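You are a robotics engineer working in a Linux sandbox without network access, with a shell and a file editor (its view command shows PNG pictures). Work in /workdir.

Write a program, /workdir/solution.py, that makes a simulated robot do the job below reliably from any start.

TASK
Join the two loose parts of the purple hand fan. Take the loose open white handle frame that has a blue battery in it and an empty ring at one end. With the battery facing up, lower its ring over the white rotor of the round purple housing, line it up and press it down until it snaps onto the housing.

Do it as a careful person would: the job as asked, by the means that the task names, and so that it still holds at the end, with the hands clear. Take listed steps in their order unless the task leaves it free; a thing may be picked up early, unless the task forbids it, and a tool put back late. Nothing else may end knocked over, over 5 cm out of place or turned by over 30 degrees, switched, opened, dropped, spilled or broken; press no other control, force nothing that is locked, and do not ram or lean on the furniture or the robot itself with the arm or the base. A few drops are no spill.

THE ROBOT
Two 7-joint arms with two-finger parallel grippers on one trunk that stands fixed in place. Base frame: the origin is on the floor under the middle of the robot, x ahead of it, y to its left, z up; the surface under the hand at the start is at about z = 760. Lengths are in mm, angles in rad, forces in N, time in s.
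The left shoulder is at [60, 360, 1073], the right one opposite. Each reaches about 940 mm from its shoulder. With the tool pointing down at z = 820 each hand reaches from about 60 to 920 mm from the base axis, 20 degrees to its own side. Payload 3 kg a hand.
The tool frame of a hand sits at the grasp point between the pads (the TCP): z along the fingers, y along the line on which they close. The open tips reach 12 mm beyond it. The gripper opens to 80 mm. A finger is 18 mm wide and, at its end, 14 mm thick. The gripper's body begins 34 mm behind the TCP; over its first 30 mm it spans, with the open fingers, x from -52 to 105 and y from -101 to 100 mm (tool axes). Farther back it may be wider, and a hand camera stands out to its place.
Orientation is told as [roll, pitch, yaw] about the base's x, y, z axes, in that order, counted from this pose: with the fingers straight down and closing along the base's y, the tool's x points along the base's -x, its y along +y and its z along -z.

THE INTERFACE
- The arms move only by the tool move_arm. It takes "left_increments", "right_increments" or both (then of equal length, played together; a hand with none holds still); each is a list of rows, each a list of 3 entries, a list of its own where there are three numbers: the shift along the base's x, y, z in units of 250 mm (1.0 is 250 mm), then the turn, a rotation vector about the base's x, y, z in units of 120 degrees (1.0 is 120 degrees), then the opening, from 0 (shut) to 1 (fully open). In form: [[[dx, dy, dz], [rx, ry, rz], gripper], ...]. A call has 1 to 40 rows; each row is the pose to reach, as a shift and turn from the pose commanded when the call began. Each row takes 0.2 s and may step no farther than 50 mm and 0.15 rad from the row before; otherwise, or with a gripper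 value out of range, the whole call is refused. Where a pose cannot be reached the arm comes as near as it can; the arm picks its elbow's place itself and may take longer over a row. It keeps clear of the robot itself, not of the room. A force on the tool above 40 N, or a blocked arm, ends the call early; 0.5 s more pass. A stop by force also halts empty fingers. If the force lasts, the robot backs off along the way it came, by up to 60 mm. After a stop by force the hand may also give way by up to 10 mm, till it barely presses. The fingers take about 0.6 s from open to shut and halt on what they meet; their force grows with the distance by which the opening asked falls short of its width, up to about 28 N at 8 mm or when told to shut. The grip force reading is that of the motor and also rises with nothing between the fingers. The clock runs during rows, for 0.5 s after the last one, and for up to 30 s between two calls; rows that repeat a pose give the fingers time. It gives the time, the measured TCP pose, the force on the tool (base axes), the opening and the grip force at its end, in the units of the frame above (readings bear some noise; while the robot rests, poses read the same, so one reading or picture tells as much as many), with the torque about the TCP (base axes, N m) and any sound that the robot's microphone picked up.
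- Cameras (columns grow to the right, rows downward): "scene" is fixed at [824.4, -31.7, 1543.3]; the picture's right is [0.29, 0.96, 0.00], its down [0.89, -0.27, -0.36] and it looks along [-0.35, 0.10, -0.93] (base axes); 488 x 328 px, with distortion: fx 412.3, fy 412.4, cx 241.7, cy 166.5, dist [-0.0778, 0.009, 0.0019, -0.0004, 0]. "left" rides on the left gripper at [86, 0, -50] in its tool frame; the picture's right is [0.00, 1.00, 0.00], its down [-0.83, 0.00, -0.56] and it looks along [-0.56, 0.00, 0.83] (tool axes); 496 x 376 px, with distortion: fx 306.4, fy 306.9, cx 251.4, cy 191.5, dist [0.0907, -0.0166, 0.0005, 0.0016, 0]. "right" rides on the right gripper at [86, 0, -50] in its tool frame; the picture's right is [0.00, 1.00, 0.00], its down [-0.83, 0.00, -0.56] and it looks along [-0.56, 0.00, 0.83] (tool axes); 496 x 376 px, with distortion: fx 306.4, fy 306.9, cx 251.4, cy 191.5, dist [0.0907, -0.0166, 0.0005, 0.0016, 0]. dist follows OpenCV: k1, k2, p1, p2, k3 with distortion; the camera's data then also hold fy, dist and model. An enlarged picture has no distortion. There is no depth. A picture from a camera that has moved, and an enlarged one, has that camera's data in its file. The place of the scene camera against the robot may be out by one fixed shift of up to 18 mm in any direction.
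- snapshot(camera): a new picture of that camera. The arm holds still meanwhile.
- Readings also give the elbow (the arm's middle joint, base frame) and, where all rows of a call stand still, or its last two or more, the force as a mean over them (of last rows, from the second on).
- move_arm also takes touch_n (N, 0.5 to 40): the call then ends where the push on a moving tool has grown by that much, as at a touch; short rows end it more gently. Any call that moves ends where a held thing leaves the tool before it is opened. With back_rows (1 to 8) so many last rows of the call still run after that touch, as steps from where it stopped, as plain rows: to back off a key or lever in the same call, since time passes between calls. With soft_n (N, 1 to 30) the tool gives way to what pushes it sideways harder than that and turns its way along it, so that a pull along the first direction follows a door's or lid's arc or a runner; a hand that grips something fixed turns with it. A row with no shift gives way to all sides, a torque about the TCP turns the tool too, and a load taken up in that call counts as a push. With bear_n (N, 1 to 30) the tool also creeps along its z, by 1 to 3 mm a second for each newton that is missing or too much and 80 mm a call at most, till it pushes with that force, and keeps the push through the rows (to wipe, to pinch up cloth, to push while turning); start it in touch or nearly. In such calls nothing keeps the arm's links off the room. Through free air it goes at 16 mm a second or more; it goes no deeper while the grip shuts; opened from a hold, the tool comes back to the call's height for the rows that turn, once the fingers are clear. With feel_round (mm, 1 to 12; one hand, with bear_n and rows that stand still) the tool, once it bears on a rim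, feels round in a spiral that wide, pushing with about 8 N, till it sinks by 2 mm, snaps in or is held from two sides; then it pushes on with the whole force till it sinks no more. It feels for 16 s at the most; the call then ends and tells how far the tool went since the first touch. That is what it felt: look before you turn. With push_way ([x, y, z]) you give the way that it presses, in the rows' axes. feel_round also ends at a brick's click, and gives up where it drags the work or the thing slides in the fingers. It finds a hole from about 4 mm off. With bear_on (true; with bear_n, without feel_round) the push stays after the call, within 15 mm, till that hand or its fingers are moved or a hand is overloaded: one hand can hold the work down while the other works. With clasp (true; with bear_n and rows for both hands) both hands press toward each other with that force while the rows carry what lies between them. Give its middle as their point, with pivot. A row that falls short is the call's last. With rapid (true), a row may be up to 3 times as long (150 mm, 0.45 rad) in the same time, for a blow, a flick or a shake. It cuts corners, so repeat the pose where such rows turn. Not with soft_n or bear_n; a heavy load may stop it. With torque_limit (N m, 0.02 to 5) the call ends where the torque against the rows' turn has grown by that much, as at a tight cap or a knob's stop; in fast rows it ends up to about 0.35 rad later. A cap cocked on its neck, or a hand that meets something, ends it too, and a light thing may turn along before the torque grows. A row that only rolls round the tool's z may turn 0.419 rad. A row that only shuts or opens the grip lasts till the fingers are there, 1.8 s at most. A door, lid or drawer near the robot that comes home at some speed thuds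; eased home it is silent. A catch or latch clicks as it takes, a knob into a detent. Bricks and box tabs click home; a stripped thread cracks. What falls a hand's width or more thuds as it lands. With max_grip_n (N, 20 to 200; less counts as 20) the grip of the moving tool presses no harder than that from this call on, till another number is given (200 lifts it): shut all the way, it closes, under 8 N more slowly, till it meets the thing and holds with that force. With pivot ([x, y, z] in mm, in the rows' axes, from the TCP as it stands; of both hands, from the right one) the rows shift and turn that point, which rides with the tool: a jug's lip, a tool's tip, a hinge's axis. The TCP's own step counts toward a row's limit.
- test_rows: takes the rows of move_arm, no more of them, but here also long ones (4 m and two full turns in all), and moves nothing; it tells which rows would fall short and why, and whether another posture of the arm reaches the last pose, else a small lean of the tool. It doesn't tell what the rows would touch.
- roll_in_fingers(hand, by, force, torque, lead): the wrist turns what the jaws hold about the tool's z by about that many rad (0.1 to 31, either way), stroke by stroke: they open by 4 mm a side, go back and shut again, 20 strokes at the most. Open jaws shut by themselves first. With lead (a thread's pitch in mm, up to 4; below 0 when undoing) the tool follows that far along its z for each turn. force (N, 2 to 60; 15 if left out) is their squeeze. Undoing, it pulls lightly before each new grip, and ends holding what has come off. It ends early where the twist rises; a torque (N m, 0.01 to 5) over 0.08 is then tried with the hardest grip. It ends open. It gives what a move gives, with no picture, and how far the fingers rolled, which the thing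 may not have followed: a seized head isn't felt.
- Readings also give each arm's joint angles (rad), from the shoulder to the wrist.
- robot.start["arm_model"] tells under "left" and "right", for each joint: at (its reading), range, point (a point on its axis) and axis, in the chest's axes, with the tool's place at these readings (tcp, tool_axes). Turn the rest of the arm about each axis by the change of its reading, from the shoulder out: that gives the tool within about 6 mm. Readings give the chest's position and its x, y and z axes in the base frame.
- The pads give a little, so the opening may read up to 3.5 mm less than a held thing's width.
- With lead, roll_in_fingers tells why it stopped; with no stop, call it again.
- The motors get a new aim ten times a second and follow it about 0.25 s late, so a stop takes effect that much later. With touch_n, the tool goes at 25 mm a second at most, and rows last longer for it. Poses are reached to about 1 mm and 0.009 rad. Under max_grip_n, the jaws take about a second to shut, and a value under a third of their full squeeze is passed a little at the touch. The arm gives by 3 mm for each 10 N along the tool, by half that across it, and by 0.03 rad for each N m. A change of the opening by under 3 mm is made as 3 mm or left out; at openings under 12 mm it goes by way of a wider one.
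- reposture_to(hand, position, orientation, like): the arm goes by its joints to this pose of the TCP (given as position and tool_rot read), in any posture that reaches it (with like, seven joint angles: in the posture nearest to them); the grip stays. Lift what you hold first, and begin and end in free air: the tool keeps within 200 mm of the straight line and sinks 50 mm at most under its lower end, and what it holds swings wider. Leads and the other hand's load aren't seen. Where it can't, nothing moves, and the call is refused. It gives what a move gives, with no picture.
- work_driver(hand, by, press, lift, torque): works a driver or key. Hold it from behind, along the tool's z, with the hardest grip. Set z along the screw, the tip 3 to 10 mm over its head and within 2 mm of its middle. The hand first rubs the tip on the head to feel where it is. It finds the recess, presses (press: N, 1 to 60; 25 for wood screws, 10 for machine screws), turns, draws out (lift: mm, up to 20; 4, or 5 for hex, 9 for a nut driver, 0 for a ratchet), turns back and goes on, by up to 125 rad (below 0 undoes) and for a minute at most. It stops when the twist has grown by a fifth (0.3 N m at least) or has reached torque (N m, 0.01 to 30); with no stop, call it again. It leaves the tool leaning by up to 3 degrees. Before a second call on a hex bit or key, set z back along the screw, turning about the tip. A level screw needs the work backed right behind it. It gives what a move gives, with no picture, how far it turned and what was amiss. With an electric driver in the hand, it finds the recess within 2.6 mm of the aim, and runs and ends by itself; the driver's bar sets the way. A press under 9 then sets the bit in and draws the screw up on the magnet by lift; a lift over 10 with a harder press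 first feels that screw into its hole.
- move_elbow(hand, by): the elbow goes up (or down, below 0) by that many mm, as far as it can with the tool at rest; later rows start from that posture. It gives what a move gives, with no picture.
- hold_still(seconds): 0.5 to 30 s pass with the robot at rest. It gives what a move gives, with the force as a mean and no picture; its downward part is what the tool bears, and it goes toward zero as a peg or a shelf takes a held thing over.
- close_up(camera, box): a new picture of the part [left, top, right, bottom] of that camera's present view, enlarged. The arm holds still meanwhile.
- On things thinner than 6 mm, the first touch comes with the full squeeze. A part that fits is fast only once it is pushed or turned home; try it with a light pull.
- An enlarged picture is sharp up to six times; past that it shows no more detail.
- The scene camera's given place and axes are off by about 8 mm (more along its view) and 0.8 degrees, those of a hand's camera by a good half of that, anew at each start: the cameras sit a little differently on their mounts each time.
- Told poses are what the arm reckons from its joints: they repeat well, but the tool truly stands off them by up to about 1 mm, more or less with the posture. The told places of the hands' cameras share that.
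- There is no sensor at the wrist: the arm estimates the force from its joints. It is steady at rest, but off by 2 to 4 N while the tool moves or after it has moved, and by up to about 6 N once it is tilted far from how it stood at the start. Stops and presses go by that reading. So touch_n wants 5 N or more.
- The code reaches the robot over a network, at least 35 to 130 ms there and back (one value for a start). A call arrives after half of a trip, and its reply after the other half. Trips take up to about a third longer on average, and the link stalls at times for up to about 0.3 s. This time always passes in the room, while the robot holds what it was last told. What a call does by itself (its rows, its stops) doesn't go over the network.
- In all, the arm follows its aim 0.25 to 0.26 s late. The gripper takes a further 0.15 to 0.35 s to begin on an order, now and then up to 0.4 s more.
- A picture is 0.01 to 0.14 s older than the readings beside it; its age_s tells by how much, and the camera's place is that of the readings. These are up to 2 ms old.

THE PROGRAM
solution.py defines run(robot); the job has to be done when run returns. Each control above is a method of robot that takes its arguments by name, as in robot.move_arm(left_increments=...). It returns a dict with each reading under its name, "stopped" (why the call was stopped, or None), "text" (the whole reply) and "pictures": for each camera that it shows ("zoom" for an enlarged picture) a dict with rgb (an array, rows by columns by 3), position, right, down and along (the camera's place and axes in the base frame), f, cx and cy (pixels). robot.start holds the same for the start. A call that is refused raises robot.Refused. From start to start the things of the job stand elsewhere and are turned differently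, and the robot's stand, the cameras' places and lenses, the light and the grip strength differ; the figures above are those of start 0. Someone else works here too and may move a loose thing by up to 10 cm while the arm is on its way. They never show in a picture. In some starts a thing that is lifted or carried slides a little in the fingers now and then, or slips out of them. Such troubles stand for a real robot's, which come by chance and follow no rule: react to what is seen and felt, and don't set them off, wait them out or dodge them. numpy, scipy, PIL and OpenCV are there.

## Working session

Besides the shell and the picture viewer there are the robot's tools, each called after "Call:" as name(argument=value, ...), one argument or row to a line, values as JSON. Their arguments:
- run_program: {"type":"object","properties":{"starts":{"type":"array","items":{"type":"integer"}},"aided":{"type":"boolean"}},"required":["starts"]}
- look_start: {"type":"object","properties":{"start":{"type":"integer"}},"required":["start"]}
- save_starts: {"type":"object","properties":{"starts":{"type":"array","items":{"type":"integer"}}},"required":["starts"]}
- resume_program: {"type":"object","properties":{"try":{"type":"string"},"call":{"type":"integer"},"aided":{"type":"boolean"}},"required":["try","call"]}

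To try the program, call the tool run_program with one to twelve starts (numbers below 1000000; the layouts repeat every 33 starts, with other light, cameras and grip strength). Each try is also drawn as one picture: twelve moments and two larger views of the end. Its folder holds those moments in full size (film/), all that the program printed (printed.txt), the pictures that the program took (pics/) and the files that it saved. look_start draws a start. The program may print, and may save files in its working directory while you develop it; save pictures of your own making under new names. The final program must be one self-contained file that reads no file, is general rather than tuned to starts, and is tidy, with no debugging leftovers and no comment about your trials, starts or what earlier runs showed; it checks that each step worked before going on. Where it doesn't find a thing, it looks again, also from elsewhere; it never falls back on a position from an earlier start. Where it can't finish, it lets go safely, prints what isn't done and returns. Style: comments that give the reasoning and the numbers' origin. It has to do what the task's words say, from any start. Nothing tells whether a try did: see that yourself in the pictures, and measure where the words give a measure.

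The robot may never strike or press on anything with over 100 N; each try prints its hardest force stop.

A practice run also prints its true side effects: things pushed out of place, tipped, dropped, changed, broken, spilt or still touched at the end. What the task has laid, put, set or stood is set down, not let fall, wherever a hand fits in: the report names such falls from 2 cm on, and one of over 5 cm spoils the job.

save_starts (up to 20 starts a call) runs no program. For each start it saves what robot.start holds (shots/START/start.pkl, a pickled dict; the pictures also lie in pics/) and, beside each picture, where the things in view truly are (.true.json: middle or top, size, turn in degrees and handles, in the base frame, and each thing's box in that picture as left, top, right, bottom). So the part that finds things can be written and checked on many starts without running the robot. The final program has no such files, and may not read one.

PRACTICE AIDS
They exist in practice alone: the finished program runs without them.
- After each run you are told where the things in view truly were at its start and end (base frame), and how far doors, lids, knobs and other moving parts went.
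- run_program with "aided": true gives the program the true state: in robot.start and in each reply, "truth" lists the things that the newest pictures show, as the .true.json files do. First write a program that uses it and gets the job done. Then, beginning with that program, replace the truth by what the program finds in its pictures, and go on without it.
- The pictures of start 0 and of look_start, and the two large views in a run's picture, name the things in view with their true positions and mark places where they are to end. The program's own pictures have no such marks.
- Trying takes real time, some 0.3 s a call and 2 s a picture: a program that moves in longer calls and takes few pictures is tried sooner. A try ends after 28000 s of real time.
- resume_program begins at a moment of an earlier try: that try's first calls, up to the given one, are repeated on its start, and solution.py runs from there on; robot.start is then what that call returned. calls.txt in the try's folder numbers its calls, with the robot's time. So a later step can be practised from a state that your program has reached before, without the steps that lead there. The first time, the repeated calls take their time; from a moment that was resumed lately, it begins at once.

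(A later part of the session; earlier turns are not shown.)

View /workdir/dev/scene0.png

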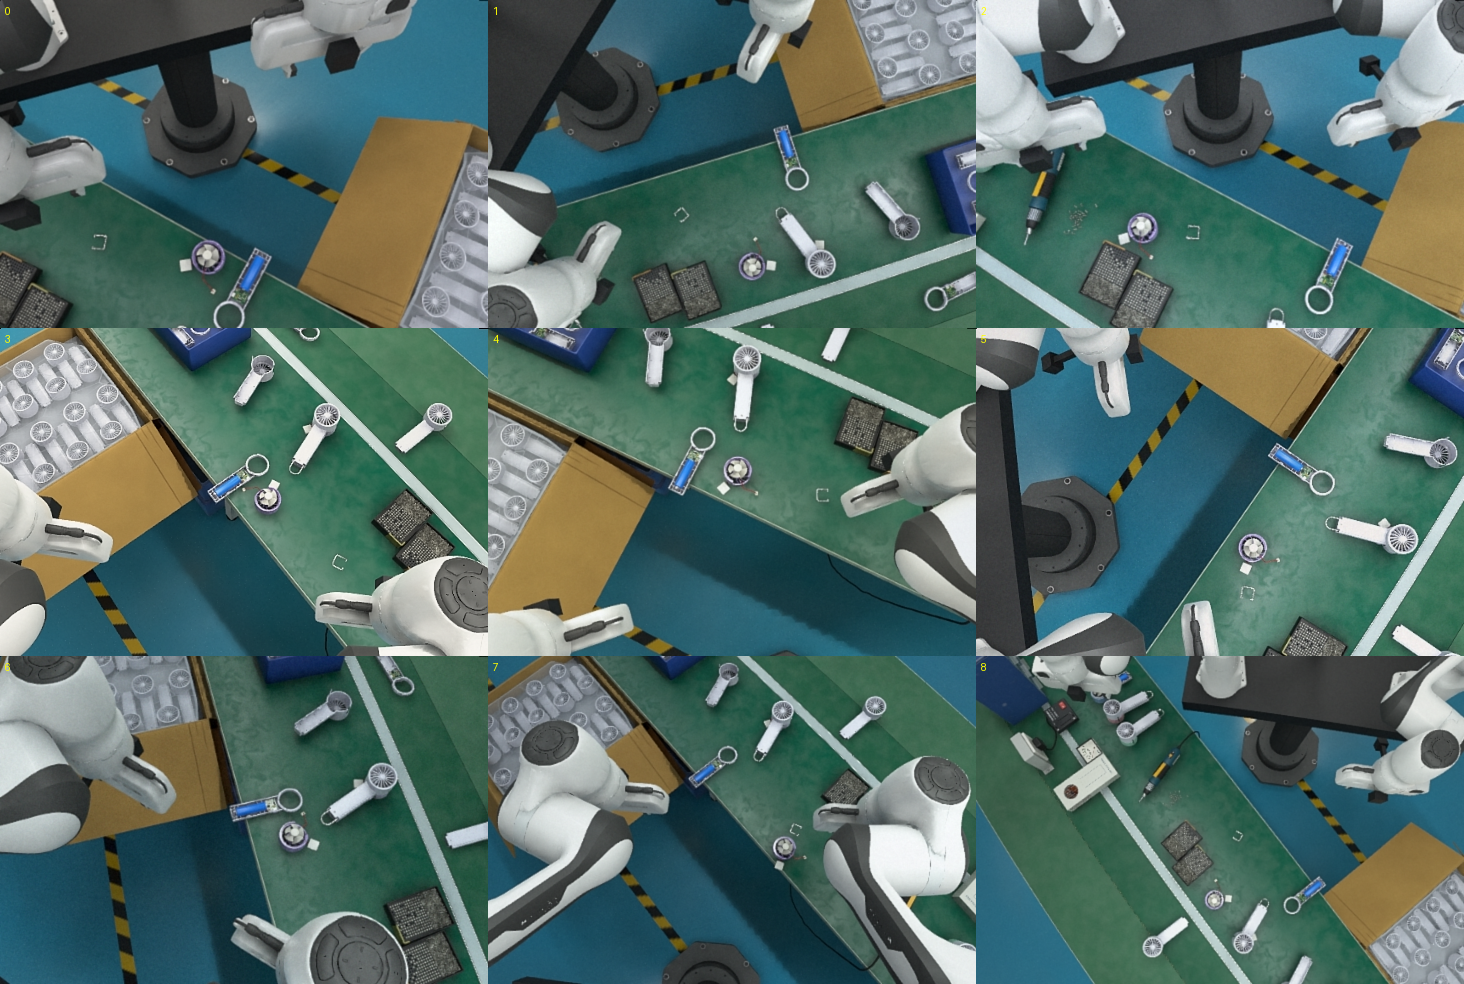

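View /workdir/dev/scene1.png

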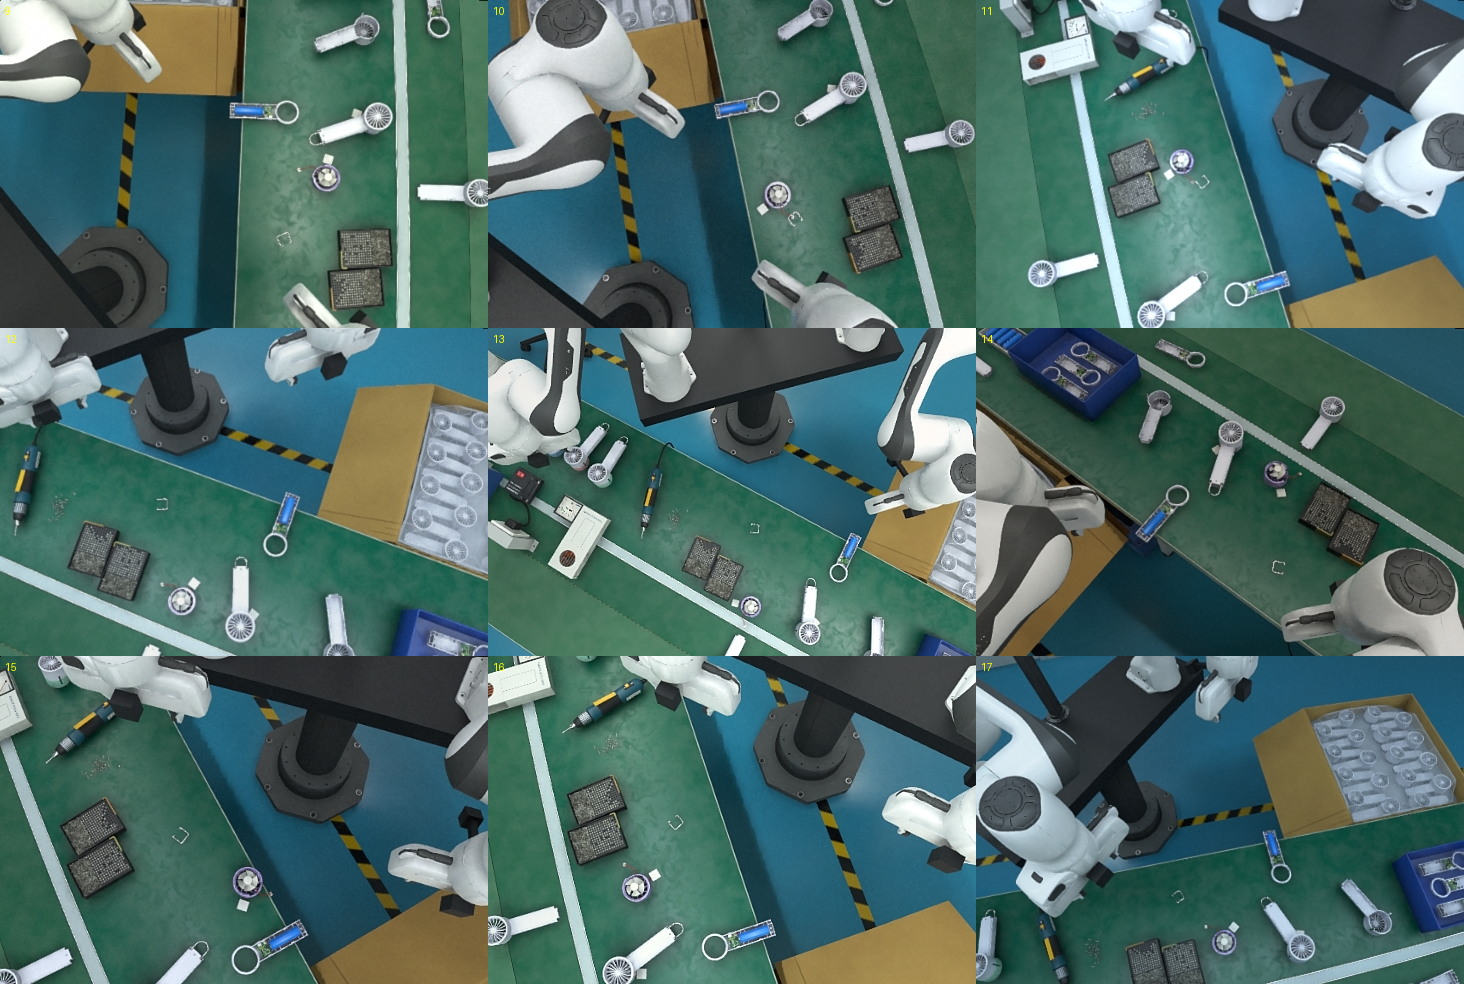

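View /workdir/dev/scene2.png

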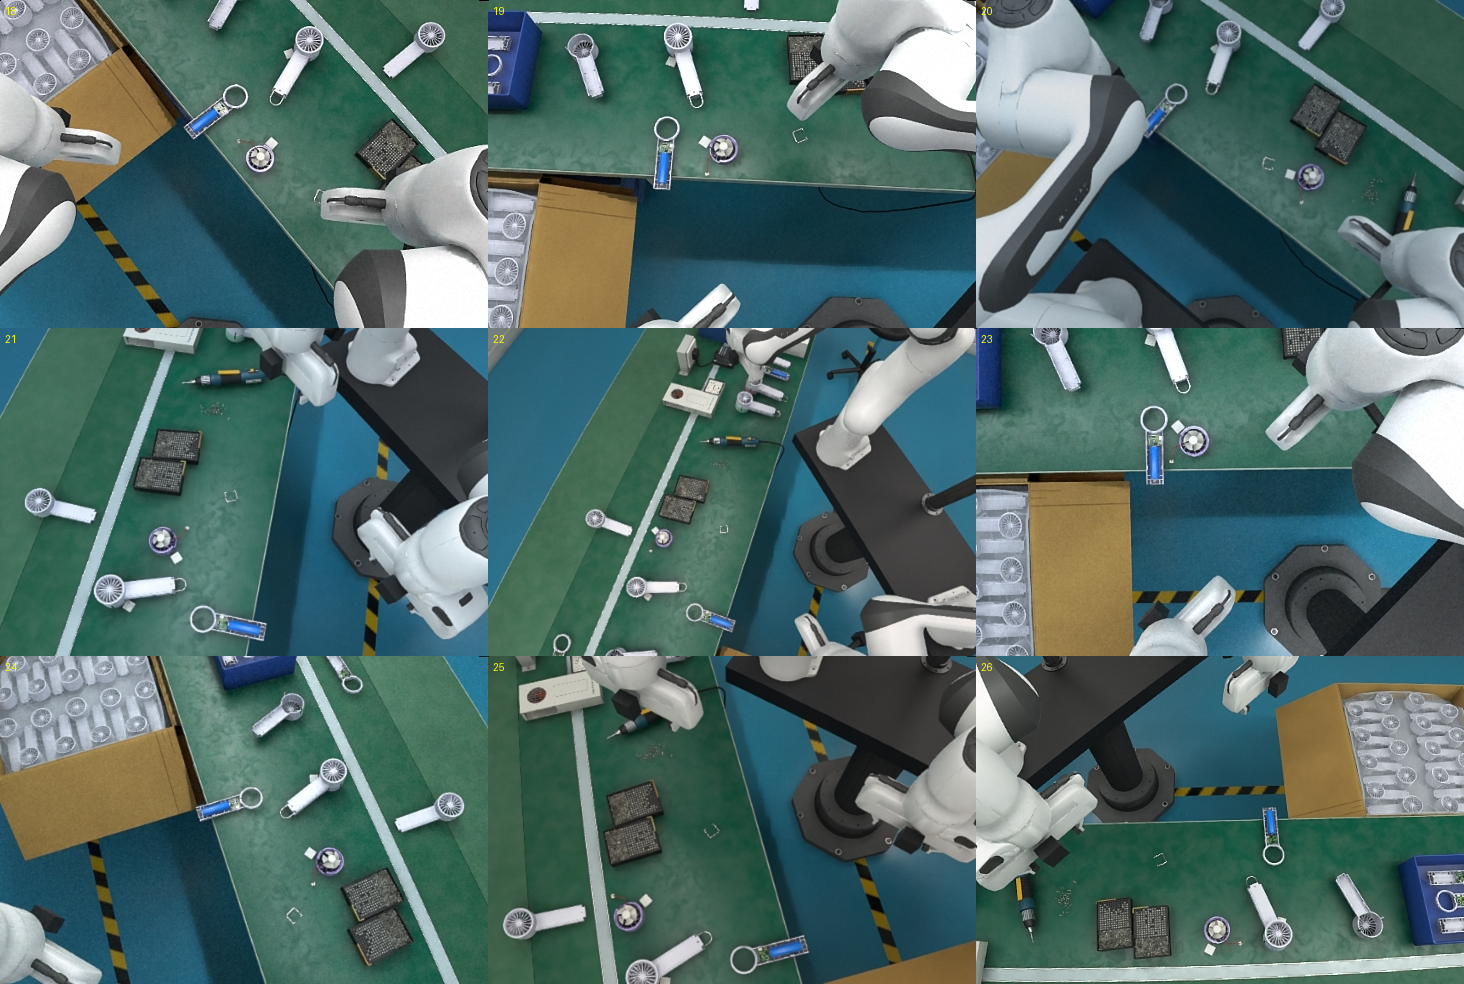

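View /workdir/dev/scene3.png

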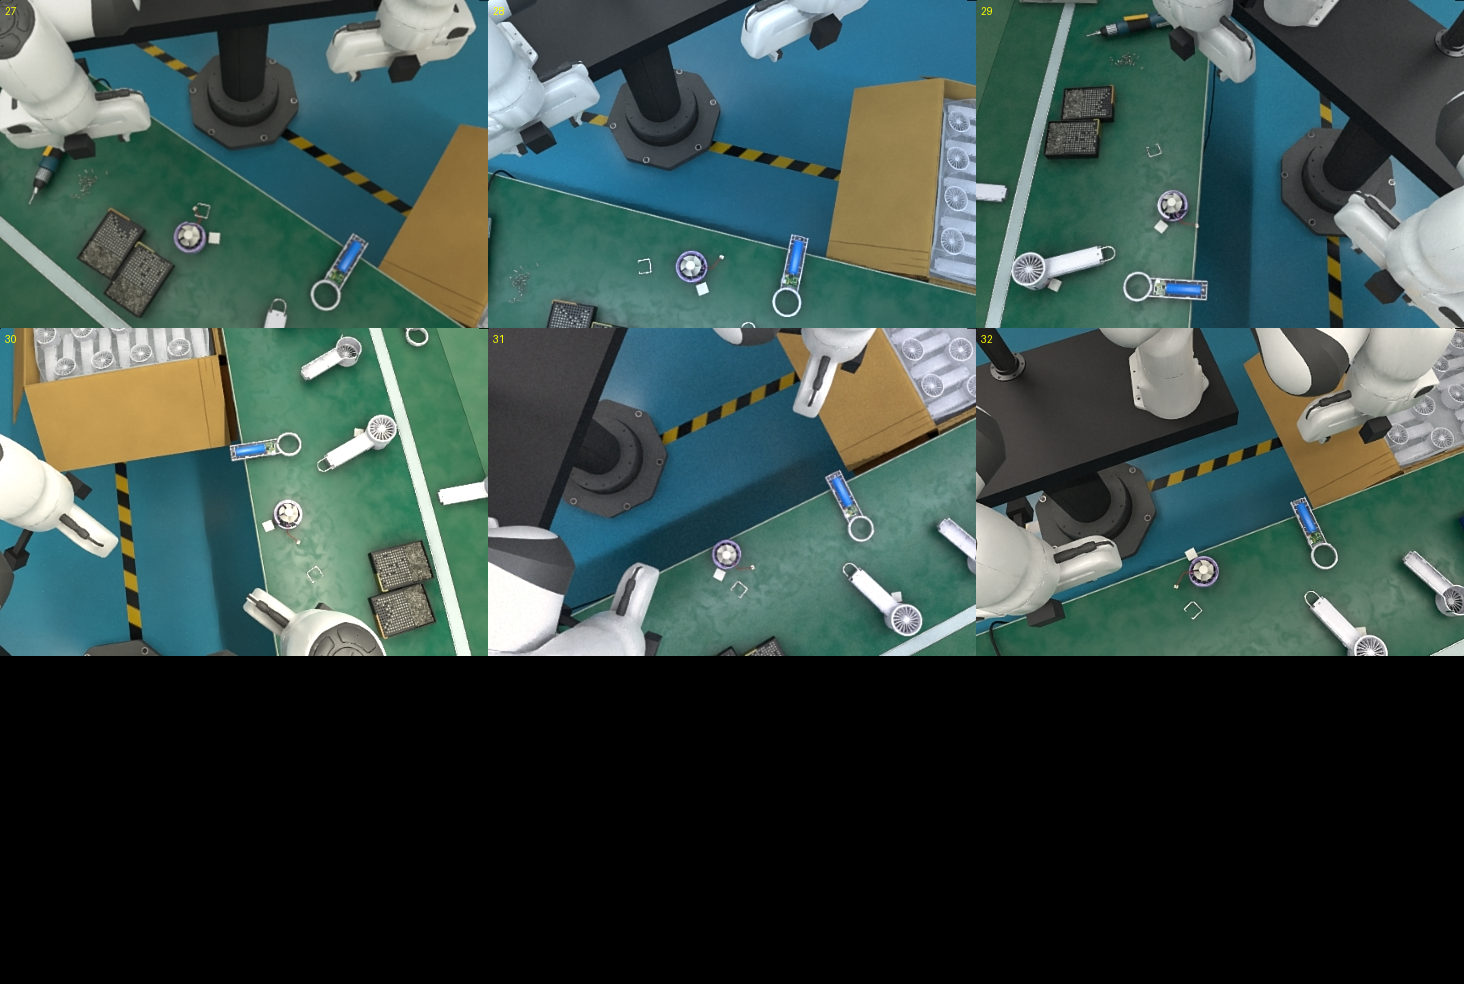

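```bash
cd /workdir; python3 -c "
import json
for s in (1,3):
  for c in ('scene','left','right'):
    print(s,c)
    for t in json.load(open(f'shots/{s}/pics/000_{c}.true.json'))['things']: print('  ',t['name'],t['centre'],t.get('size'),t.get('yaw'))
"
```

```text
1 scene
   motor housing [829.0, -251.0, 773.0] [59.0, 59.0, 26.0] 176.0
   small screw [514.0, -414.0, 761.0] [3.0, 4.0, 8.0] 16.0
   small screw [521.0, -438.0, 761.0] [3.0, 4.0, 8.0] 36.0
   small screw [529.0, -442.0, 761.0] [3.0, 4.0, 8.0] -109.0
   small screw [525.0, -444.0, 761.0] [3.0, 4.0, 8.0] -123.0
   small screw [536.0, -452.0, 761.0] [3.0, 4.0, 8.0] 28.0
   small screw [530.0, -451.0, 761.0] [3.0, 4.0, 8.0] 71.0
   small screw [552.0, -456.0, 761.0] [3.0, 4.0, 8.0] -94.0
   small screw [544.0, -457.0, 761.0] [3.0, 4.0, 8.0] -67.0
   small screw [523.0, -453.0, 761.0] [3.0, 4.0, 8.0] 50.0
   small screw [537.0, -458.0, 761.0] [3.0, 4.0, 8.0] 142.0
   small screw [518.0, -451.0, 761.0] [3.0, 4.0, 8.0] -118.0
   small screw [527.0, -458.0, 761.0] [3.0, 4.0, 8.0] -23.0
   small screw [505.0, -445.0, 761.0] [3.0, 4.0, 8.0] -159.0
   small screw [538.0, -464.0, 761.0] [3.0, 4.0, 8.0] -6.0
   small screw [554.0, -468.0, 761.0] [3.0, 4.0, 8.0] 91.0
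1 left
   motor housing [829.0, -251.0, 773.0] [59.0, 59.0, 26.0] 176.0
   small screw [514.0, -414.0, 761.0] [3.0, 4.0, 8.0] 16.0
   small screw [521.0, -438.0, 761.0] [3.0, 4.0, 8.0] 36.0
   small screw [529.0, -442.0, 761.0] [3.0, 4.0, 8.0] -109.0
   small screw [525.0, -444.0, 761.0] [3.0, 4.0, 8.0] -123.0
   small screw [536.0, -452.0, 761.0] [3.0, 4.0, 8.0] 28.0
   small screw [530.0, -451.0, 761.0] [3.0, 4.0, 8.0] 71.0
   small screw [552.0, -456.0, 761.0] [3.0, 4.0, 8.0] -94.0
   small screw [544.0, -457.0, 761.0] [3.0, 4.0, 8.0] -67.0
   small screw [523.0, -453.0, 761.0] [3.0, 4.0, 8.0] 50.0
   small screw [537.0, -458.0, 761.0] [3.0, 4.0, 8.0] 142.0
   small screw [518.0, -451.0, 761.0] [3.0, 4.0, 8.0] -118.0
   small screw [527.0, -458.0, 761.0] [3.0, 4.0, 8.0] -23.0
   small screw [505.0, -445.0, 761.0] [3.0, 4.0, 8.0] -159.0
   small screw [538.0, -464.0, 761.0] [3.0, 4.0, 8.0] -6.0
   small screw [554.0, -468.0, 761.0] [3.0, 4.0, 8.0] 91.0
1 right
   motor housing [829.0, -251.0, 773.0] [59.0, 59.0, 26.0] 176.0
   small screw [514.0, -414.0, 761.0] [3.0, 4.0, 8.0] 16.0
   small screw [521.0, -438.0, 761.0] [3.0, 4.0, 8.0] 36.0
   small screw [529.0, -442.0, 761.0] [3.0, 4.0, 8.0] -109.0
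   small screw [525.0, -444.0, 761.0] [3.0, 4.0, 8.0] -123.0
   small screw [536.0, -452.0, 761.0] [3.0, 4.0, 8.0] 28.0
   small screw [530.0, -451.0, 761.0] [3.0, 4.0, 8.0] 71.0
   small screw [552.0, -456.0, 761.0] [3.0, 4.0, 8.0] -94.0
   small screw [544.0, -457.0, 761.0] [3.0, 4.0, 8.0] -67.0
   small screw [523.0, -453.0, 761.0] [3.0, 4.0, 8.0] 50.0
   small screw [537.0, -458.0, 761.0] [3.0, 4.0, 8.0] 142.0
   small screw [518.0, -451.0, 761.0] [3.0, 4.0, 8.0] -118.0
   small screw [527.0, -458.0, 761.0] [3.0, 4.0, 8.0] -23.0
   small screw [505.0, -445.0, 761.0] [3.0, 4.0, 8.0] -159.0
   small screw [538.0, -464.0, 761.0] [3.0, 4.0, 8.0] -6.0
   small screw [554.0, -468.0, 761.0] [3.0, 4.0, 8.0] 91.0
3 scene
   motor housing [780.0, -91.0, 773.0] [59.0, 59.0, 26.0] 135.0
   square hanging loop [664.0, -262.0, 761.0] [31.0, 28.0, 4.0] 159.0
   small screw [550.0, -450.0, 761.0] [3.0, 4.0, 8.0] 16.0
   small screw [557.0, -473.0, 761.0] [3.0, 4.0, 8.0] 36.0
   small screw [541.0, -480.0, 761.0] [3.0, 4.0, 8.0] -159.0
   small screw [565.0, -477.0, 761.0] [3.0, 4.0, 8.0] -109.0
   small screw [560.0, -479.0, 761.0] [3.0, 4.0, 8.0] -123.0
   small screw [553.0, -486.0, 761.0] [3.0, 4.0, 8.0] -118.0
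   small screw [566.0, -487.0, 761.0] [3.0, 4.0, 8.0] 71.0
   small screw [559.0, -488.0, 761.0] [3.0, 4.0, 8.0] 50.0
   small screw [571.0, -487.0, 761.0] [3.0, 4.0, 8.0] 28.0
   small screw [540.0, -494.0, 761.0] [3.0, 4.0, 8.0] 36.0
   small screw [562.0, -494.0, 761.0] [3.0, 4.0, 8.0] -23.0
   small screw [573.0, -494.0, 761.0] [3.0, 4.0, 8.0] 142.0
   small screw [553.0, -497.0, 761.0] [3.0, 4.0, 8.0] 115.0
   small screw [579.0, -493.0, 761.0] [3.0, 4.0, 8.0] -67.0
3 left
   motor housing [780.0, -91.0, 773.0] [59.0, 59.0, 26.0] 135.0
   square hanging loop [664.0, -262.0, 761.0] [31.0, 28.0, 4.0] 159.0
   small screw [550.0, -450.0, 761.0] [3.0, 4.0, 8.0] 16.0
   small screw [557.0, -473.0, 761.0] [3.0, 4.0, 8.0] 36.0
   small screw [541.0, -480.0, 761.0] [3.0, 4.0, 8.0] -159.0
   small screw [565.0, -477.0, 761.0] [3.0, 4.0, 8.0] -109.0
   small screw [560.0, -479.0, 761.0] [3.0, 4.0, 8.0] -123.0
   small screw [553.0, -486.0, 761.0] [3.0, 4.0, 8.0] -118.0
   small screw [566.0, -487.0, 761.0] [3.0, 4.0, 8.0] 71.0
   small screw [559.0, -488.0, 761.0] [3.0, 4.0, 8.0] 50.0
   small screw [571.0, -487.0, 761.0] [3.0, 4.0, 8.0] 28.0
   small screw [540.0, -494.0, 761.0] [3.0, 4.0, 8.0] 36.0
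   small screw [562.0, -494.0, 761.0] [3.0, 4.0, 8.0] -23.0
   small screw [573.0, -494.0, 761.0] [3.0, 4.0, 8.0] 142.0
   small screw [553.0, -497.0, 761.0] [3.0, 4.0, 8.0] 115.0
   small screw [579.0, -493.0, 761.0] [3.0, 4.0, 8.0] -67.0
3 right
   motor housing [780.0, -91.0, 773.0] [59.0, 59.0, 26.0] 135.0
   square hanging loop [664.0, -262.0, 761.0] [31.0, 28.0, 4.0] 159.0
   small screw [550.0, -450.0, 761.0] [3.0, 4.0, 8.0] 16.0
   small screw [557.0, -473.0, 761.0] [3.0, 4.0, 8.0] 36.0
   small screw [541.0, -480.0, 761.0] [3.0, 4.0, 8.0] -159.0
   small screw [565.0, -477.0, 761.0] [3.0, 4.0, 8.0] -109.0
   small screw [560.0, -479.0, 761.0] [3.0, 4.0, 8.0] -123.0
   small screw [553.0, -486.0, 761.0] [3.0, 4.0, 8.0] -118.0
   small screw [566.0, -487.0, 761.0] [3.0, 4.0, 8.0] 71.0
   small screw [559.0, -488.0, 761.0] [3.0, 4.0, 8.0] 50.0
   small screw [571.0, -487.0, 761.0] [3.0, 4.0, 8.0] 28.0
   small screw [540.0, -494.0, 761.0] [3.0, 4.0, 8.0] 36.0
   small screw [562.0, -494.0, 761.0] [3.0, 4.0, 8.0] -23.0
   small screw [573.0, -494.0, 761.0] [3.0, 4.0, 8.0] 142.0
   small screw [553.0, -497.0, 761.0] [3.0, 4.0, 8.0] 115.0
   small screw [579.0, -493.0, 761.0] [3.0, 4.0, 8.0] -67.0
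```

```bash
cd /workdir; cat > dev/base.py <<'E'
import numpy as np, pickle
from scipy.spatial.transform import Rotation as Rot
R0=np.diag([-1.,1.,-1.])
def rot_of(rpy): return Rot.from_euler('xyz',rpy).as_matrix()@R0
def Rz(a): return Rot.from_rotvec([0,0,a]).as_matrix()
def Ry(a): return Rot.from_rotvec([0,a,0]).as_matrix()
class Arm:
    def __init__(s,robot,side):
        s.r=robot; s.side=side; s.last=robot.start
        s.p=np.array(robot.start[side+'_position'],float); s.R=rot_of(robot.start[side+'_tool_rot']); s.g=min(1,robot.start[side+'_finger_gap']/80)
    def rows(s,p,R,g,step=40,ang=0.12,hold=0):
        d=np.array(p)-s.p; rv=Rot.from_matrix(R@s.R.T).as_rotvec()
        n=max(1,int(np.ceil(max(np.linalg.norm(d)/step,np.linalg.norm(rv)/ang))))
        rows=[[list(d*k/n/250),list(rv*k/n/np.radians(120)),g] for k in range(1,n+1)]
        return rows+[rows[-1]]*hold
    def go(s,p=None,R=None,g=None,step=40,ang=0.12,hold=0,**kw):
        p=s.p if p is None else np.array(p,float); R=s.R if R is None else R; g=s.g if g is None else g
        rep=s.r.move_arm(**{s.side+'_increments':s.rows(p,R,g,step,ang,hold)},**kw)
        s.last=rep; s.g=g
        mp=np.array(rep[s.side+'_position']); mR=rot_of(rep[s.side+'_tool_rot'])
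        if rep['stopped'] or np.linalg.norm(mp-p)>4 : 
            print('SHORT',rep['stopped'],p,mp,rep['text']); s.p=mp; s.R=mR
        else: s.p=p; s.R=R
        return rep
    def look(s,target,dist,yaw,pitch=0.):
        R=Rz(yaw)@Ry(pitch)@R0
        along=R@np.array([-.5613,0,.8277]); cam=np.array(target)-along*dist
        return s.go(cam-R@np.array([86,0,-50.]),R,hold=1)
E
cat dev/base.py > solution.py; cat >> solution.py <<'E'
def run(robot):
    a=Arm(robot,'right')
    print(robot.start.get('truth'))
    H=np.array([682,-66,780.])
    out=[]
    for yaw,pitch,dist in [(0,0.595,190),(0,0,170),(1.0,0,170),(-1.0,0,170),(2.0,0,170),(0.5,-0.3,190)]:
        rep=a.look(H,dist,yaw,pitch)
        print(rep['text'], list(rep['pictures']))
        w=int(306*50/dist)
        z=robot.close_up(camera='right',box=[251-w,191-w,251+w,191+w])
        print(z['text'], {k:(v if k!='rgb' else v.shape) for k,v in z['pictures']['zoom'].items()})
    F=np.array([770,-35,775.])
    for yaw,pitch,dist in [(0.78,0.595,220),(0.78,0,200),(-0.78,0,200)]:
        rep=a.look(F,dist,yaw,pitch)
        z=robot.snapshot(camera='right')
        w=int(306*100/dist)
        z=robot.close_up(camera='right',box=[251-w,191-w,251+w,191+w])
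E
```

```text
(no output)
```

Call:
run_program(
  starts=[0],
  aided=true,
)

```text
start 0: the program ran to its end; ended at 28 s after 21 calls; force stops 0; side effects: none; picture: runs/004_start0/film.png
truly, at the start (base frame, mm): motor housing middle [682.0, -66.0, 773.0], turned 59.0 degrees; square hanging loop middle [593.0, -262.0, 761.0], turned 159.0 degrees; fan rotor middle [682.0, -66.0, 793.0], turned to 0.0 degrees (shut 0.0, open 360.0); cooling plate middle [682.0, -111.0, 762.0], turned -7.0 degrees; screw tray middle [709.0, -396.0, 773.0], turned -131.0 degrees; motor lead middle [721.0, -80.0, 775.0]; screw tray middle [634.0, -443.0, 773.0], turned -129.0 degrees; round hanging loop middle [800.0, -147.0, 769.0], turned -115.0 degrees; motor plug middle [743.0, -74.0, 763.0], turned 47.0 degrees; fan button middle [755.0, -44.0, 768.0], slid to -0.0 (shut 0.0, open 1.0); handle frame middle [879.0, -185.0, 781.0], turned -115.0 degrees; rear shell middle [879.0, -185.0, 793.0], turned -115.0 degrees; handle frame middle [757.0, -22.0, 771.0], turned -135.0 degrees; battery cell middle [733.0, 3.0, 772.0], turned -135.0 degrees; fan rotor middle [924.0, -206.0, 796.0], turned to -0.0 degrees (shut 0.0, open 360.0); hand fan middle [927.0, -207.0, 776.0], turned -115.0 degrees
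truly, at the end (base frame, mm): motor housing middle [682.0, -66.0, 773.0], turned 59.0 degrees; battery cell middle [733.0, 3.0, 772.0], turned -135.0 degrees; handle frame middle [757.0, -22.0, 771.0], turned -135.0 degrees; fan button middle [755.0, -44.0, 768.0], slid to -0.0 (shut 0.0, open 1.0); fan rotor middle [682.0, -66.0, 793.0], turned to 0.0 degrees (shut 0.0, open 360.0); motor lead middle [721.0, -80.0, 775.0]; motor plug middle [743.0, -74.0, 763.0], turned 47.0 degrees; cooling plate middle [682.0, -111.0, 762.0], turned -7.0 degrees; round hanging loop middle [800.0, -147.0, 769.0], turned -115.0 degrees; handle frame middle [879.0, -185.0, 781.0], turned -115.0 degrees; rear shell middle [879.0, -185.0, 793.0], turned -115.0 degrees; cooling plate middle [913.0, -170.0, 762.0], turned -153.0 degrees; hand fan middle [927.0, -207.0, 776.0], turned -115.0 degrees; rear shell middle [1021.0, -21.0, 784.0], turned 69.0 degrees; square hanging loop middle [593.0, -262.0, 761.0], turned 159.0 degrees; screw tray middle [709.0, -396.0, 773.0], turned -131.0 degrees
truly, parts that move: fan rotor turns from 0 (shut) to 360 (open) degrees: 0 at the start, 0 to 0 on the way, 0 at the end; fan button slides from 0 (shut) to 1 (open) mm: -0 at the start, -0 to -0 on the way, -0 at the end; fan rotor turns from 0 (shut) to 360 (open) degrees: -0 at the start, -0 to -0 on the way, -0 at the end; fan rotor turns from 0 (shut) to 360 (open) degrees: 0 at the start, 0 to 0 on the way, 0 at the end; long carton flap turns from 0 (shut) to 180 (open) degrees: 215.6 at the start, 215.6 to 215.6 on the way, 215.6 at the end
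ts allow a turn about the tool's z of: [4.014, -2.618]
chest position: [-0.0, 0.0, 1072.8]
chest axes: [[1.0, 0.0, 0.0], [0.0, 1.0, 0.0], [0.0, 0.0, 1.0]] []
2.10 times; it has an f, cx and cy of its own {'position': array([ 721.1, -152.9,  921.4]), 'right': array([-0.9085, -0.4181,  0.0049]), 'down': array([-0.3429,  0.752 ,  0.563 ]), 'along': array([-0.239 ,  0.5098, -0.8265]), 'f': 644.5, 'cx': 249.0, 'cy': 188.6, 'age_s': 0.018, 'rgb': (375, 496, 3)}
time: 20.7
left_position: [514.9, 170.1, 1059.4]
left_tool_rot: [0.0, 0.0, 0.0]
left_ft_force: [0.0, 1.3, 0.1]
left_moment: [-0.18, -0.16, 0.07]
left_finger_gap: 79.9
left_grasp_force: 0.1
left_joint angles: [0.302, -0.148, 0.091, 2.272, 0.016, 1.019, 0.384]
left_elbow: [91.0, 343.2, 1398.1]
right_position: [637.1, -90.5, 876.8]
right_tool_rot: [-0.002, -0.296, 0.501]
right_ft_force: [-1.7, 1.4, 1.3]
right_moment: [-0.06, -0.19, -0.05]
right_finger_gap: 79.9
right_grasp_force: 0.1
right_joint angles: [0.274, 0.452, 0.152, 2.107, -0.133, 0.297, 0.023]
right_elbow: [260.0, -291.0, 1322.0]
right joints allow a turn about the tool's z of: [2.793, -4.363]
chest position: [-0.1, 0.0, 1072.8]
chest axes: [[1.0, 0.0, 0.0001], [0.0, 1.0, 0.0], [-0.0001, 0.0, 1.0]] []
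2.36 times; it has an f, cx and cy of its own {'position': array([ 551.7, -137. ,  900. ]), 'right': array([-4.802e-01,  8.772e-01, -7.000e-04]), 'down': array([0.55  , 0.3016, 0.7788]), 'along': array([ 0.6833,  0.3736, -0.6273]), 'f': 723.8, 'cx': 249.0, 'cy': 188.7, 'age_s': 0.041, 'rgb': (375, 496, 3)}
SHORT None [800.5663452   -4.76189037 905.40467898] [738.4 -37.2 894.1] time: 22.8
left_position: [514.9, 170.3, 1059.3]
left_tool_rot: [0.0, 0.0, 0.0]
left_ft_force: [0.2, 0.8, -0.4]
left_moment: [-0.21, 0.04, 0.06]
left_finger_gap: 79.9
left_grasp_force: 0.1
left_joint angles: [0.302, -0.148, 0.091, 2.272, 0.016, 1.018, 0.384]
left_elbow: [91.0, 343.2, 1398.1]
right_position: [738.4, -37.2, 894.1]
right_tool_rot: [-0.035, 0.262, 0.669]
right_ft_force: [-0.9, 0.1, -1.4]
right_moment: [-0.05, 0.04, 0.28]
right_finger_gap: 79.9
right_grasp_force: 0.3
right_joint angles: [0.429, 1.196, 0.117, 0.579, -0.19, 1.621, -0.173]
right_elbow: [350.9, -216.1, 1111.9]
right hand out of reach, approached as far as the arm can: row 6 (row 6: the arm is stretched; short by 24.0 mm and 0.122 rad)
right joints allow a turn about the tool's z of: [2.269, -3.491]
chest position: [-0.0, 0.0, 1072.8]
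chest axes: [[1.0, 0.0001, 0.0], [-0.0001, 1.0, 0.0], [0.0, 0.0, 1.0]]
```

```bash
cd /workdir; ls -R runs/004_start0 | head -80; cat runs/004_start0/calls.txt; head -c 5000 runs/004_start0/printed.txt; cat > dev/mont.py <<'E'
import sys
from PIL import Image, ImageDraw
out=sys.argv[1]; cols=int(sys.argv[2]); sc=float(sys.argv[3]); fs=sys.argv[4:]
ims=[Image.open(f).convert('RGB') for f in fs]
ims=[i.resize((int(i.width*sc),int(i.height*sc)),Image.LANCZOS) for i in ims]
w=max(i.width for i in ims); h=max(i.height for i in ims)
M=Image.new('RGB',(w*cols,h*((len(ims)+cols-1)//cols)))
for k,(i,f) in enumerate(zip(ims,fs)):
    ImageDraw.Draw(i).text((3,3),f[-40:],fill=(255,255,0)); M.paste(i,((k%cols)*w,(k//cols)*h))
M.save(out)
E
python3 dev/mont.py dev/m.png 3 1.3 runs/004_start0/pics/*zoom*.png
```

```text
runs/004_start0:
calls.txt
film
film.png
pics
printed.txt
solution.py

runs/004_start0/film:
00_0s.png
01_0s.png
02_7s.png
03_7s.png
04_17s.png
05_17s.png
06_23s.png
07_23s.png
08_28s.png
09_28s.png
10_28s.png
11_28s.png

runs/004_start0/pics:
000_left.json
000_left.png
000_right.json
000_right.png
000_scene.json
000_scene.png
002_zoom.json
002_zoom.png
004_zoom.json
004_zoom.png
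007_zoom.json
007_zoom.png
009_zoom.json
009_zoom.png
012_zoom.json
012_zoom.png
014_zoom.json
014_zoom.png
017_right.json
017_right.png
018_zoom.json
018_zoom.png
020_right.json
020_right.png
021_zoom.json
021_zoom.png
024_right.json
024_right.png
025_zoom.json
025_zoom.png
1 2.5 s move_arm
2 2.6 s close_up
3 4.6 s move_arm
4 4.7 s close_up
5 7.2 s move_arm
6 7.3 s close_up
7 11.4 s move_arm
8 11.5 s close_up
9 17.3 s move_arm
10 17.3 s close_up
11 20.7 s move_arm
12 20.7 s close_up
13 22.8 s move_arm
14 22.8 s snapshot
15 22.9 s close_up
16 24.3 s move_arm
17 24.4 s snapshot
18 24.5 s close_up
19 27.9 s move_arm
20 27.9 s snapshot
21 28.0 s close_up
[{'name': 'motor housing', 'centre': [682.0, -66.0, 773.0], 'size': [59.0, 59.0, 26.0], 'yaw': 59.0, 'tilt': 0, 'foot_top_z': [760.0, 786.0]}, {'name': 'square hanging loop', 'centre': [593.0, -262.0, 761.0], 'size': [31.0, 28.0, 4.0], 'yaw': 159.0, 'tilt': 0, 'foot_top_z': [759.0, 764.0]}, {'name': 'fan rotor', 'centre': [682.0, -66.0, 793.0], 'moves': 'turns', 'axis': [0.0, 0.0, 1.0], 'pivot': [682.0, -66.0, 790.0], 'now': 0.0, 'shut_open': [0.0, 360.0]}, {'name': 'cooling plate', 'centre': [682.0, -111.0, 762.0], 'size': [20.0, 20.0, 4.0], 'yaw': -7.0, 'tilt': 0, 'foot_top_z': [760.0, 764.0]}, {'name': 'screw tray', 'centre': [709.0, -396.0, 773.0], 'size': [82.0, 114.0, 27.0], 'yaw': -131.0, 'tilt': 0, 'foot_top_z': [760.0, 787.0]}, {'name': 'motor lead', 'centre': [721.0, -80.0, 775.0], 'corners': [[743.0, -74.0, 766.0], [743.0, -74.0, 766.0], [701.0, -77.0, 776.0], [701.0, -77.0, 776.0]], 'top_z': 782.0}, {'name': 'screw tray', 'centre': [634.0, -443.0, 773.0], 'size': [82.0, 114.0, 27.0], 'yaw': -129.0, 'tilt': 0, 'foot_top_z': [760.0, 787.0]}, {'name': 'round hanging loop', 'centre': [800.0, -147.0, 769.0], 'size':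 [31.0, 33.0, 4.0], 'yaw': -115.0, 'tilt': 7, 'foot_top_z': [765.0, 774.0]}, {'name': 'motor plug', 'centre': [743.0, -74.0, 763.0], 'size': [6.0, 8.0, 6.0], 'yaw': 47.0, 'tilt': 0, 'foot_top_z': [760.0, 766.0]}, {'name': 'fan button', 'centre': [755.0, -44.0, 768.0], 'handles': [[754.0, -45.0, 768.0]], 'moves': 'slides', 'axis': [0.71, 0.71, 0.0], 'now': -0.0, 'shut_open': [0.0, 1.0]}, {'name': 'handle frame', 'centre': [879.0, -185.0, 781.0], 'size': [54.0, 157.0, 21.0], 'yaw': -115.0, 'tilt': 7, 'foot_top_z': [760.0, 801.0]}, {'name': 'rear shell', 'centre': [879.0, -185.0, 793.0], 'size': [62.0, 160.0, 48.0], 'yaw': -115.0, 'tilt': 7, 'foot_top_z': [759.0, 827.0]}, {'name': 'handle frame', 'centre': [757.0, -22.0, 771.0], 'size': [54.0, 157.0, 21.0], 'yaw': -135.0, 'tilt': 0, 'foot_top_z': [760.0, 781.0]}, {'name': 'battery cell', 'centre': [733.0, 3.0, 772.0], 'size': [18.0, 65.0, 18.0], 'yaw': -135.0, 'tilt': 0, 'foot_top_z': [763.0, 781.0]}, {'name': 'fan rotor', 'centre': [924.0, -206.0, 796.0], 'moves': 'turns', 'axis': [-0.12, 0.05, 0.99], 'pivot': [925.0, -206.0, 793.0], 'now': -0.0, 'shut_open': [0.0, 360.0]}, {'name': 'hand fan', 'centre': [927.0, -207.0, 776.0], 'size': [59.0, 59.0, 26.0], 'yaw': -115.0, 'tilt': 7, 'foot_top_z': [760.0, 793.0]}]
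SHORT None [725.02306848 -66.         880.40251669] [706.8 -90.4 900.7] time: 2.5
left_position: [515.0, 170.2, 1059.4]
left_tool_rot: [0.0, 0.0, 0.0]
left_ft_force: [-0.7, 0.5, -0.5]
left_moment: [-0.01, -0.12, -0.07]
left_finger_gap: 79.9
left_grasp_force: 0.1
left_joint angles: [0.302, -0.148, 0.091, 2.272, 0.016, 1.018, 0.384]
left_elbow: [91.0, 343.2, 1398.1]
right_position: [706.8, -90.4, 900.7]
right_tool_rot: [0.0, 0.515, -0.002]
right_ft_force: [-0.5, 2.9, -2.0]
right_moment: [-0.51, 0.3, 0.27]
right_finger_gap: 79.9
right_grasp_force: 0.1
right_joint angles: [0.3, 1.265, 0.147, 0.442, 0.047, 1.92, 0.386]
right_elbow: [368.0, -252.0, 1089.9]
right hand out of reach, approached as far as the arm can: row 7 (row 7: the arm is stretched; short by 37.0 mm and 0.087 rad)
right joints allow a turn about the tool's z of: [1.745, -4.014]
chest position: [-0.0, 0.0, 1072.8]
chest axes: [[1.0, 0.0, 0.0], [0.0, 1.0, 0.0], [0.0, 0.0, 1.0]]
time: 2.5
left_position: [515.0, 170.2, 1059.4]
left_tool_rot: [0.0, 0.0, 0.0]
left_ft_force: [-0.7, 0.5, -0.5]
left_moment: [-0.01, -0.12, -0.07]
left_finger_gap: 79.9
left_grasp_force: 0.1
left_joint angles: [0.302, -0.148, 0.091, 2.272, 0.016, 1.018, 0.384]
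left_elbow: [91.0, 343.2, 1398.1]
right_position: [706.8, -90.4, 900.7]
right_tool_rot: [0.0, 0.515, -0.002]
right_ft_force: [-0.5, 2.9, -2.0]
right_moment: [-0.51, 0.3, 0.27]
right_finger_gap: 79.9
right_grasp_force: 0.1
right_joint angles: [0.3, 1.265, 0.147, 0.442, 0.047, 1.92, 0.386]
right_elbow: [368.0, -252.0, 1089.9]
right hand out of reach, approached as far as the arm can: row 7 (row 7: the arm is stretched; short by 37.0 mm and 0.087 rad)
right joints allow a turn about the tool's z of: [1.745, -4.014]
chest position: [-0.0, 0.0, 1072.8]
chest axes: [[1.0, 0.0, 0.0], [0.0, 1.0, 0.0], [0.0, 0.0, 1.0]] []
2.36 times; it has an f, cx and cy of its own {'position': array([656.4, -90.4, 987.4]), 'right': array([2.e-03, 1.e+00, 7.e-04]), 'down': array([ 0.9967, -0.0021,  0.0807]), 'along': array([ 8.070e-02,  5.000e-04, -9.967e-01]), 'f': 723.8, 'cx': 249.0, 'cy': 188.7, 'age_s': 0.026, 'rgb': (375, 496, 3)}
time: 4.6
left_position: [514.9, 170.2, 1059.3]
left_tool_rot: [0.0, 0.0, 0.0]
left_ft_force: [-0.2, 0.9, -1.0]
left_moment: [-0.01, -0.14, 0.02]
left_finger_gap: 79.9
left_grasp_force: 0.0
left_joint angles: [0.302, -0.148, 0.091, 2.272, 0.016, 1.019, 0.384]
left_elbow: [91.0, 343.2, 1398.1]
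right_position: [672.1, -66.4, 870.7]
right_tool_rot: [0.0, 0.003, 0.0]
right_ft_force: [-0.3, 1.8, -0.1]
right_moment: [-0.22, 0.11, -0.06]
right_f
```

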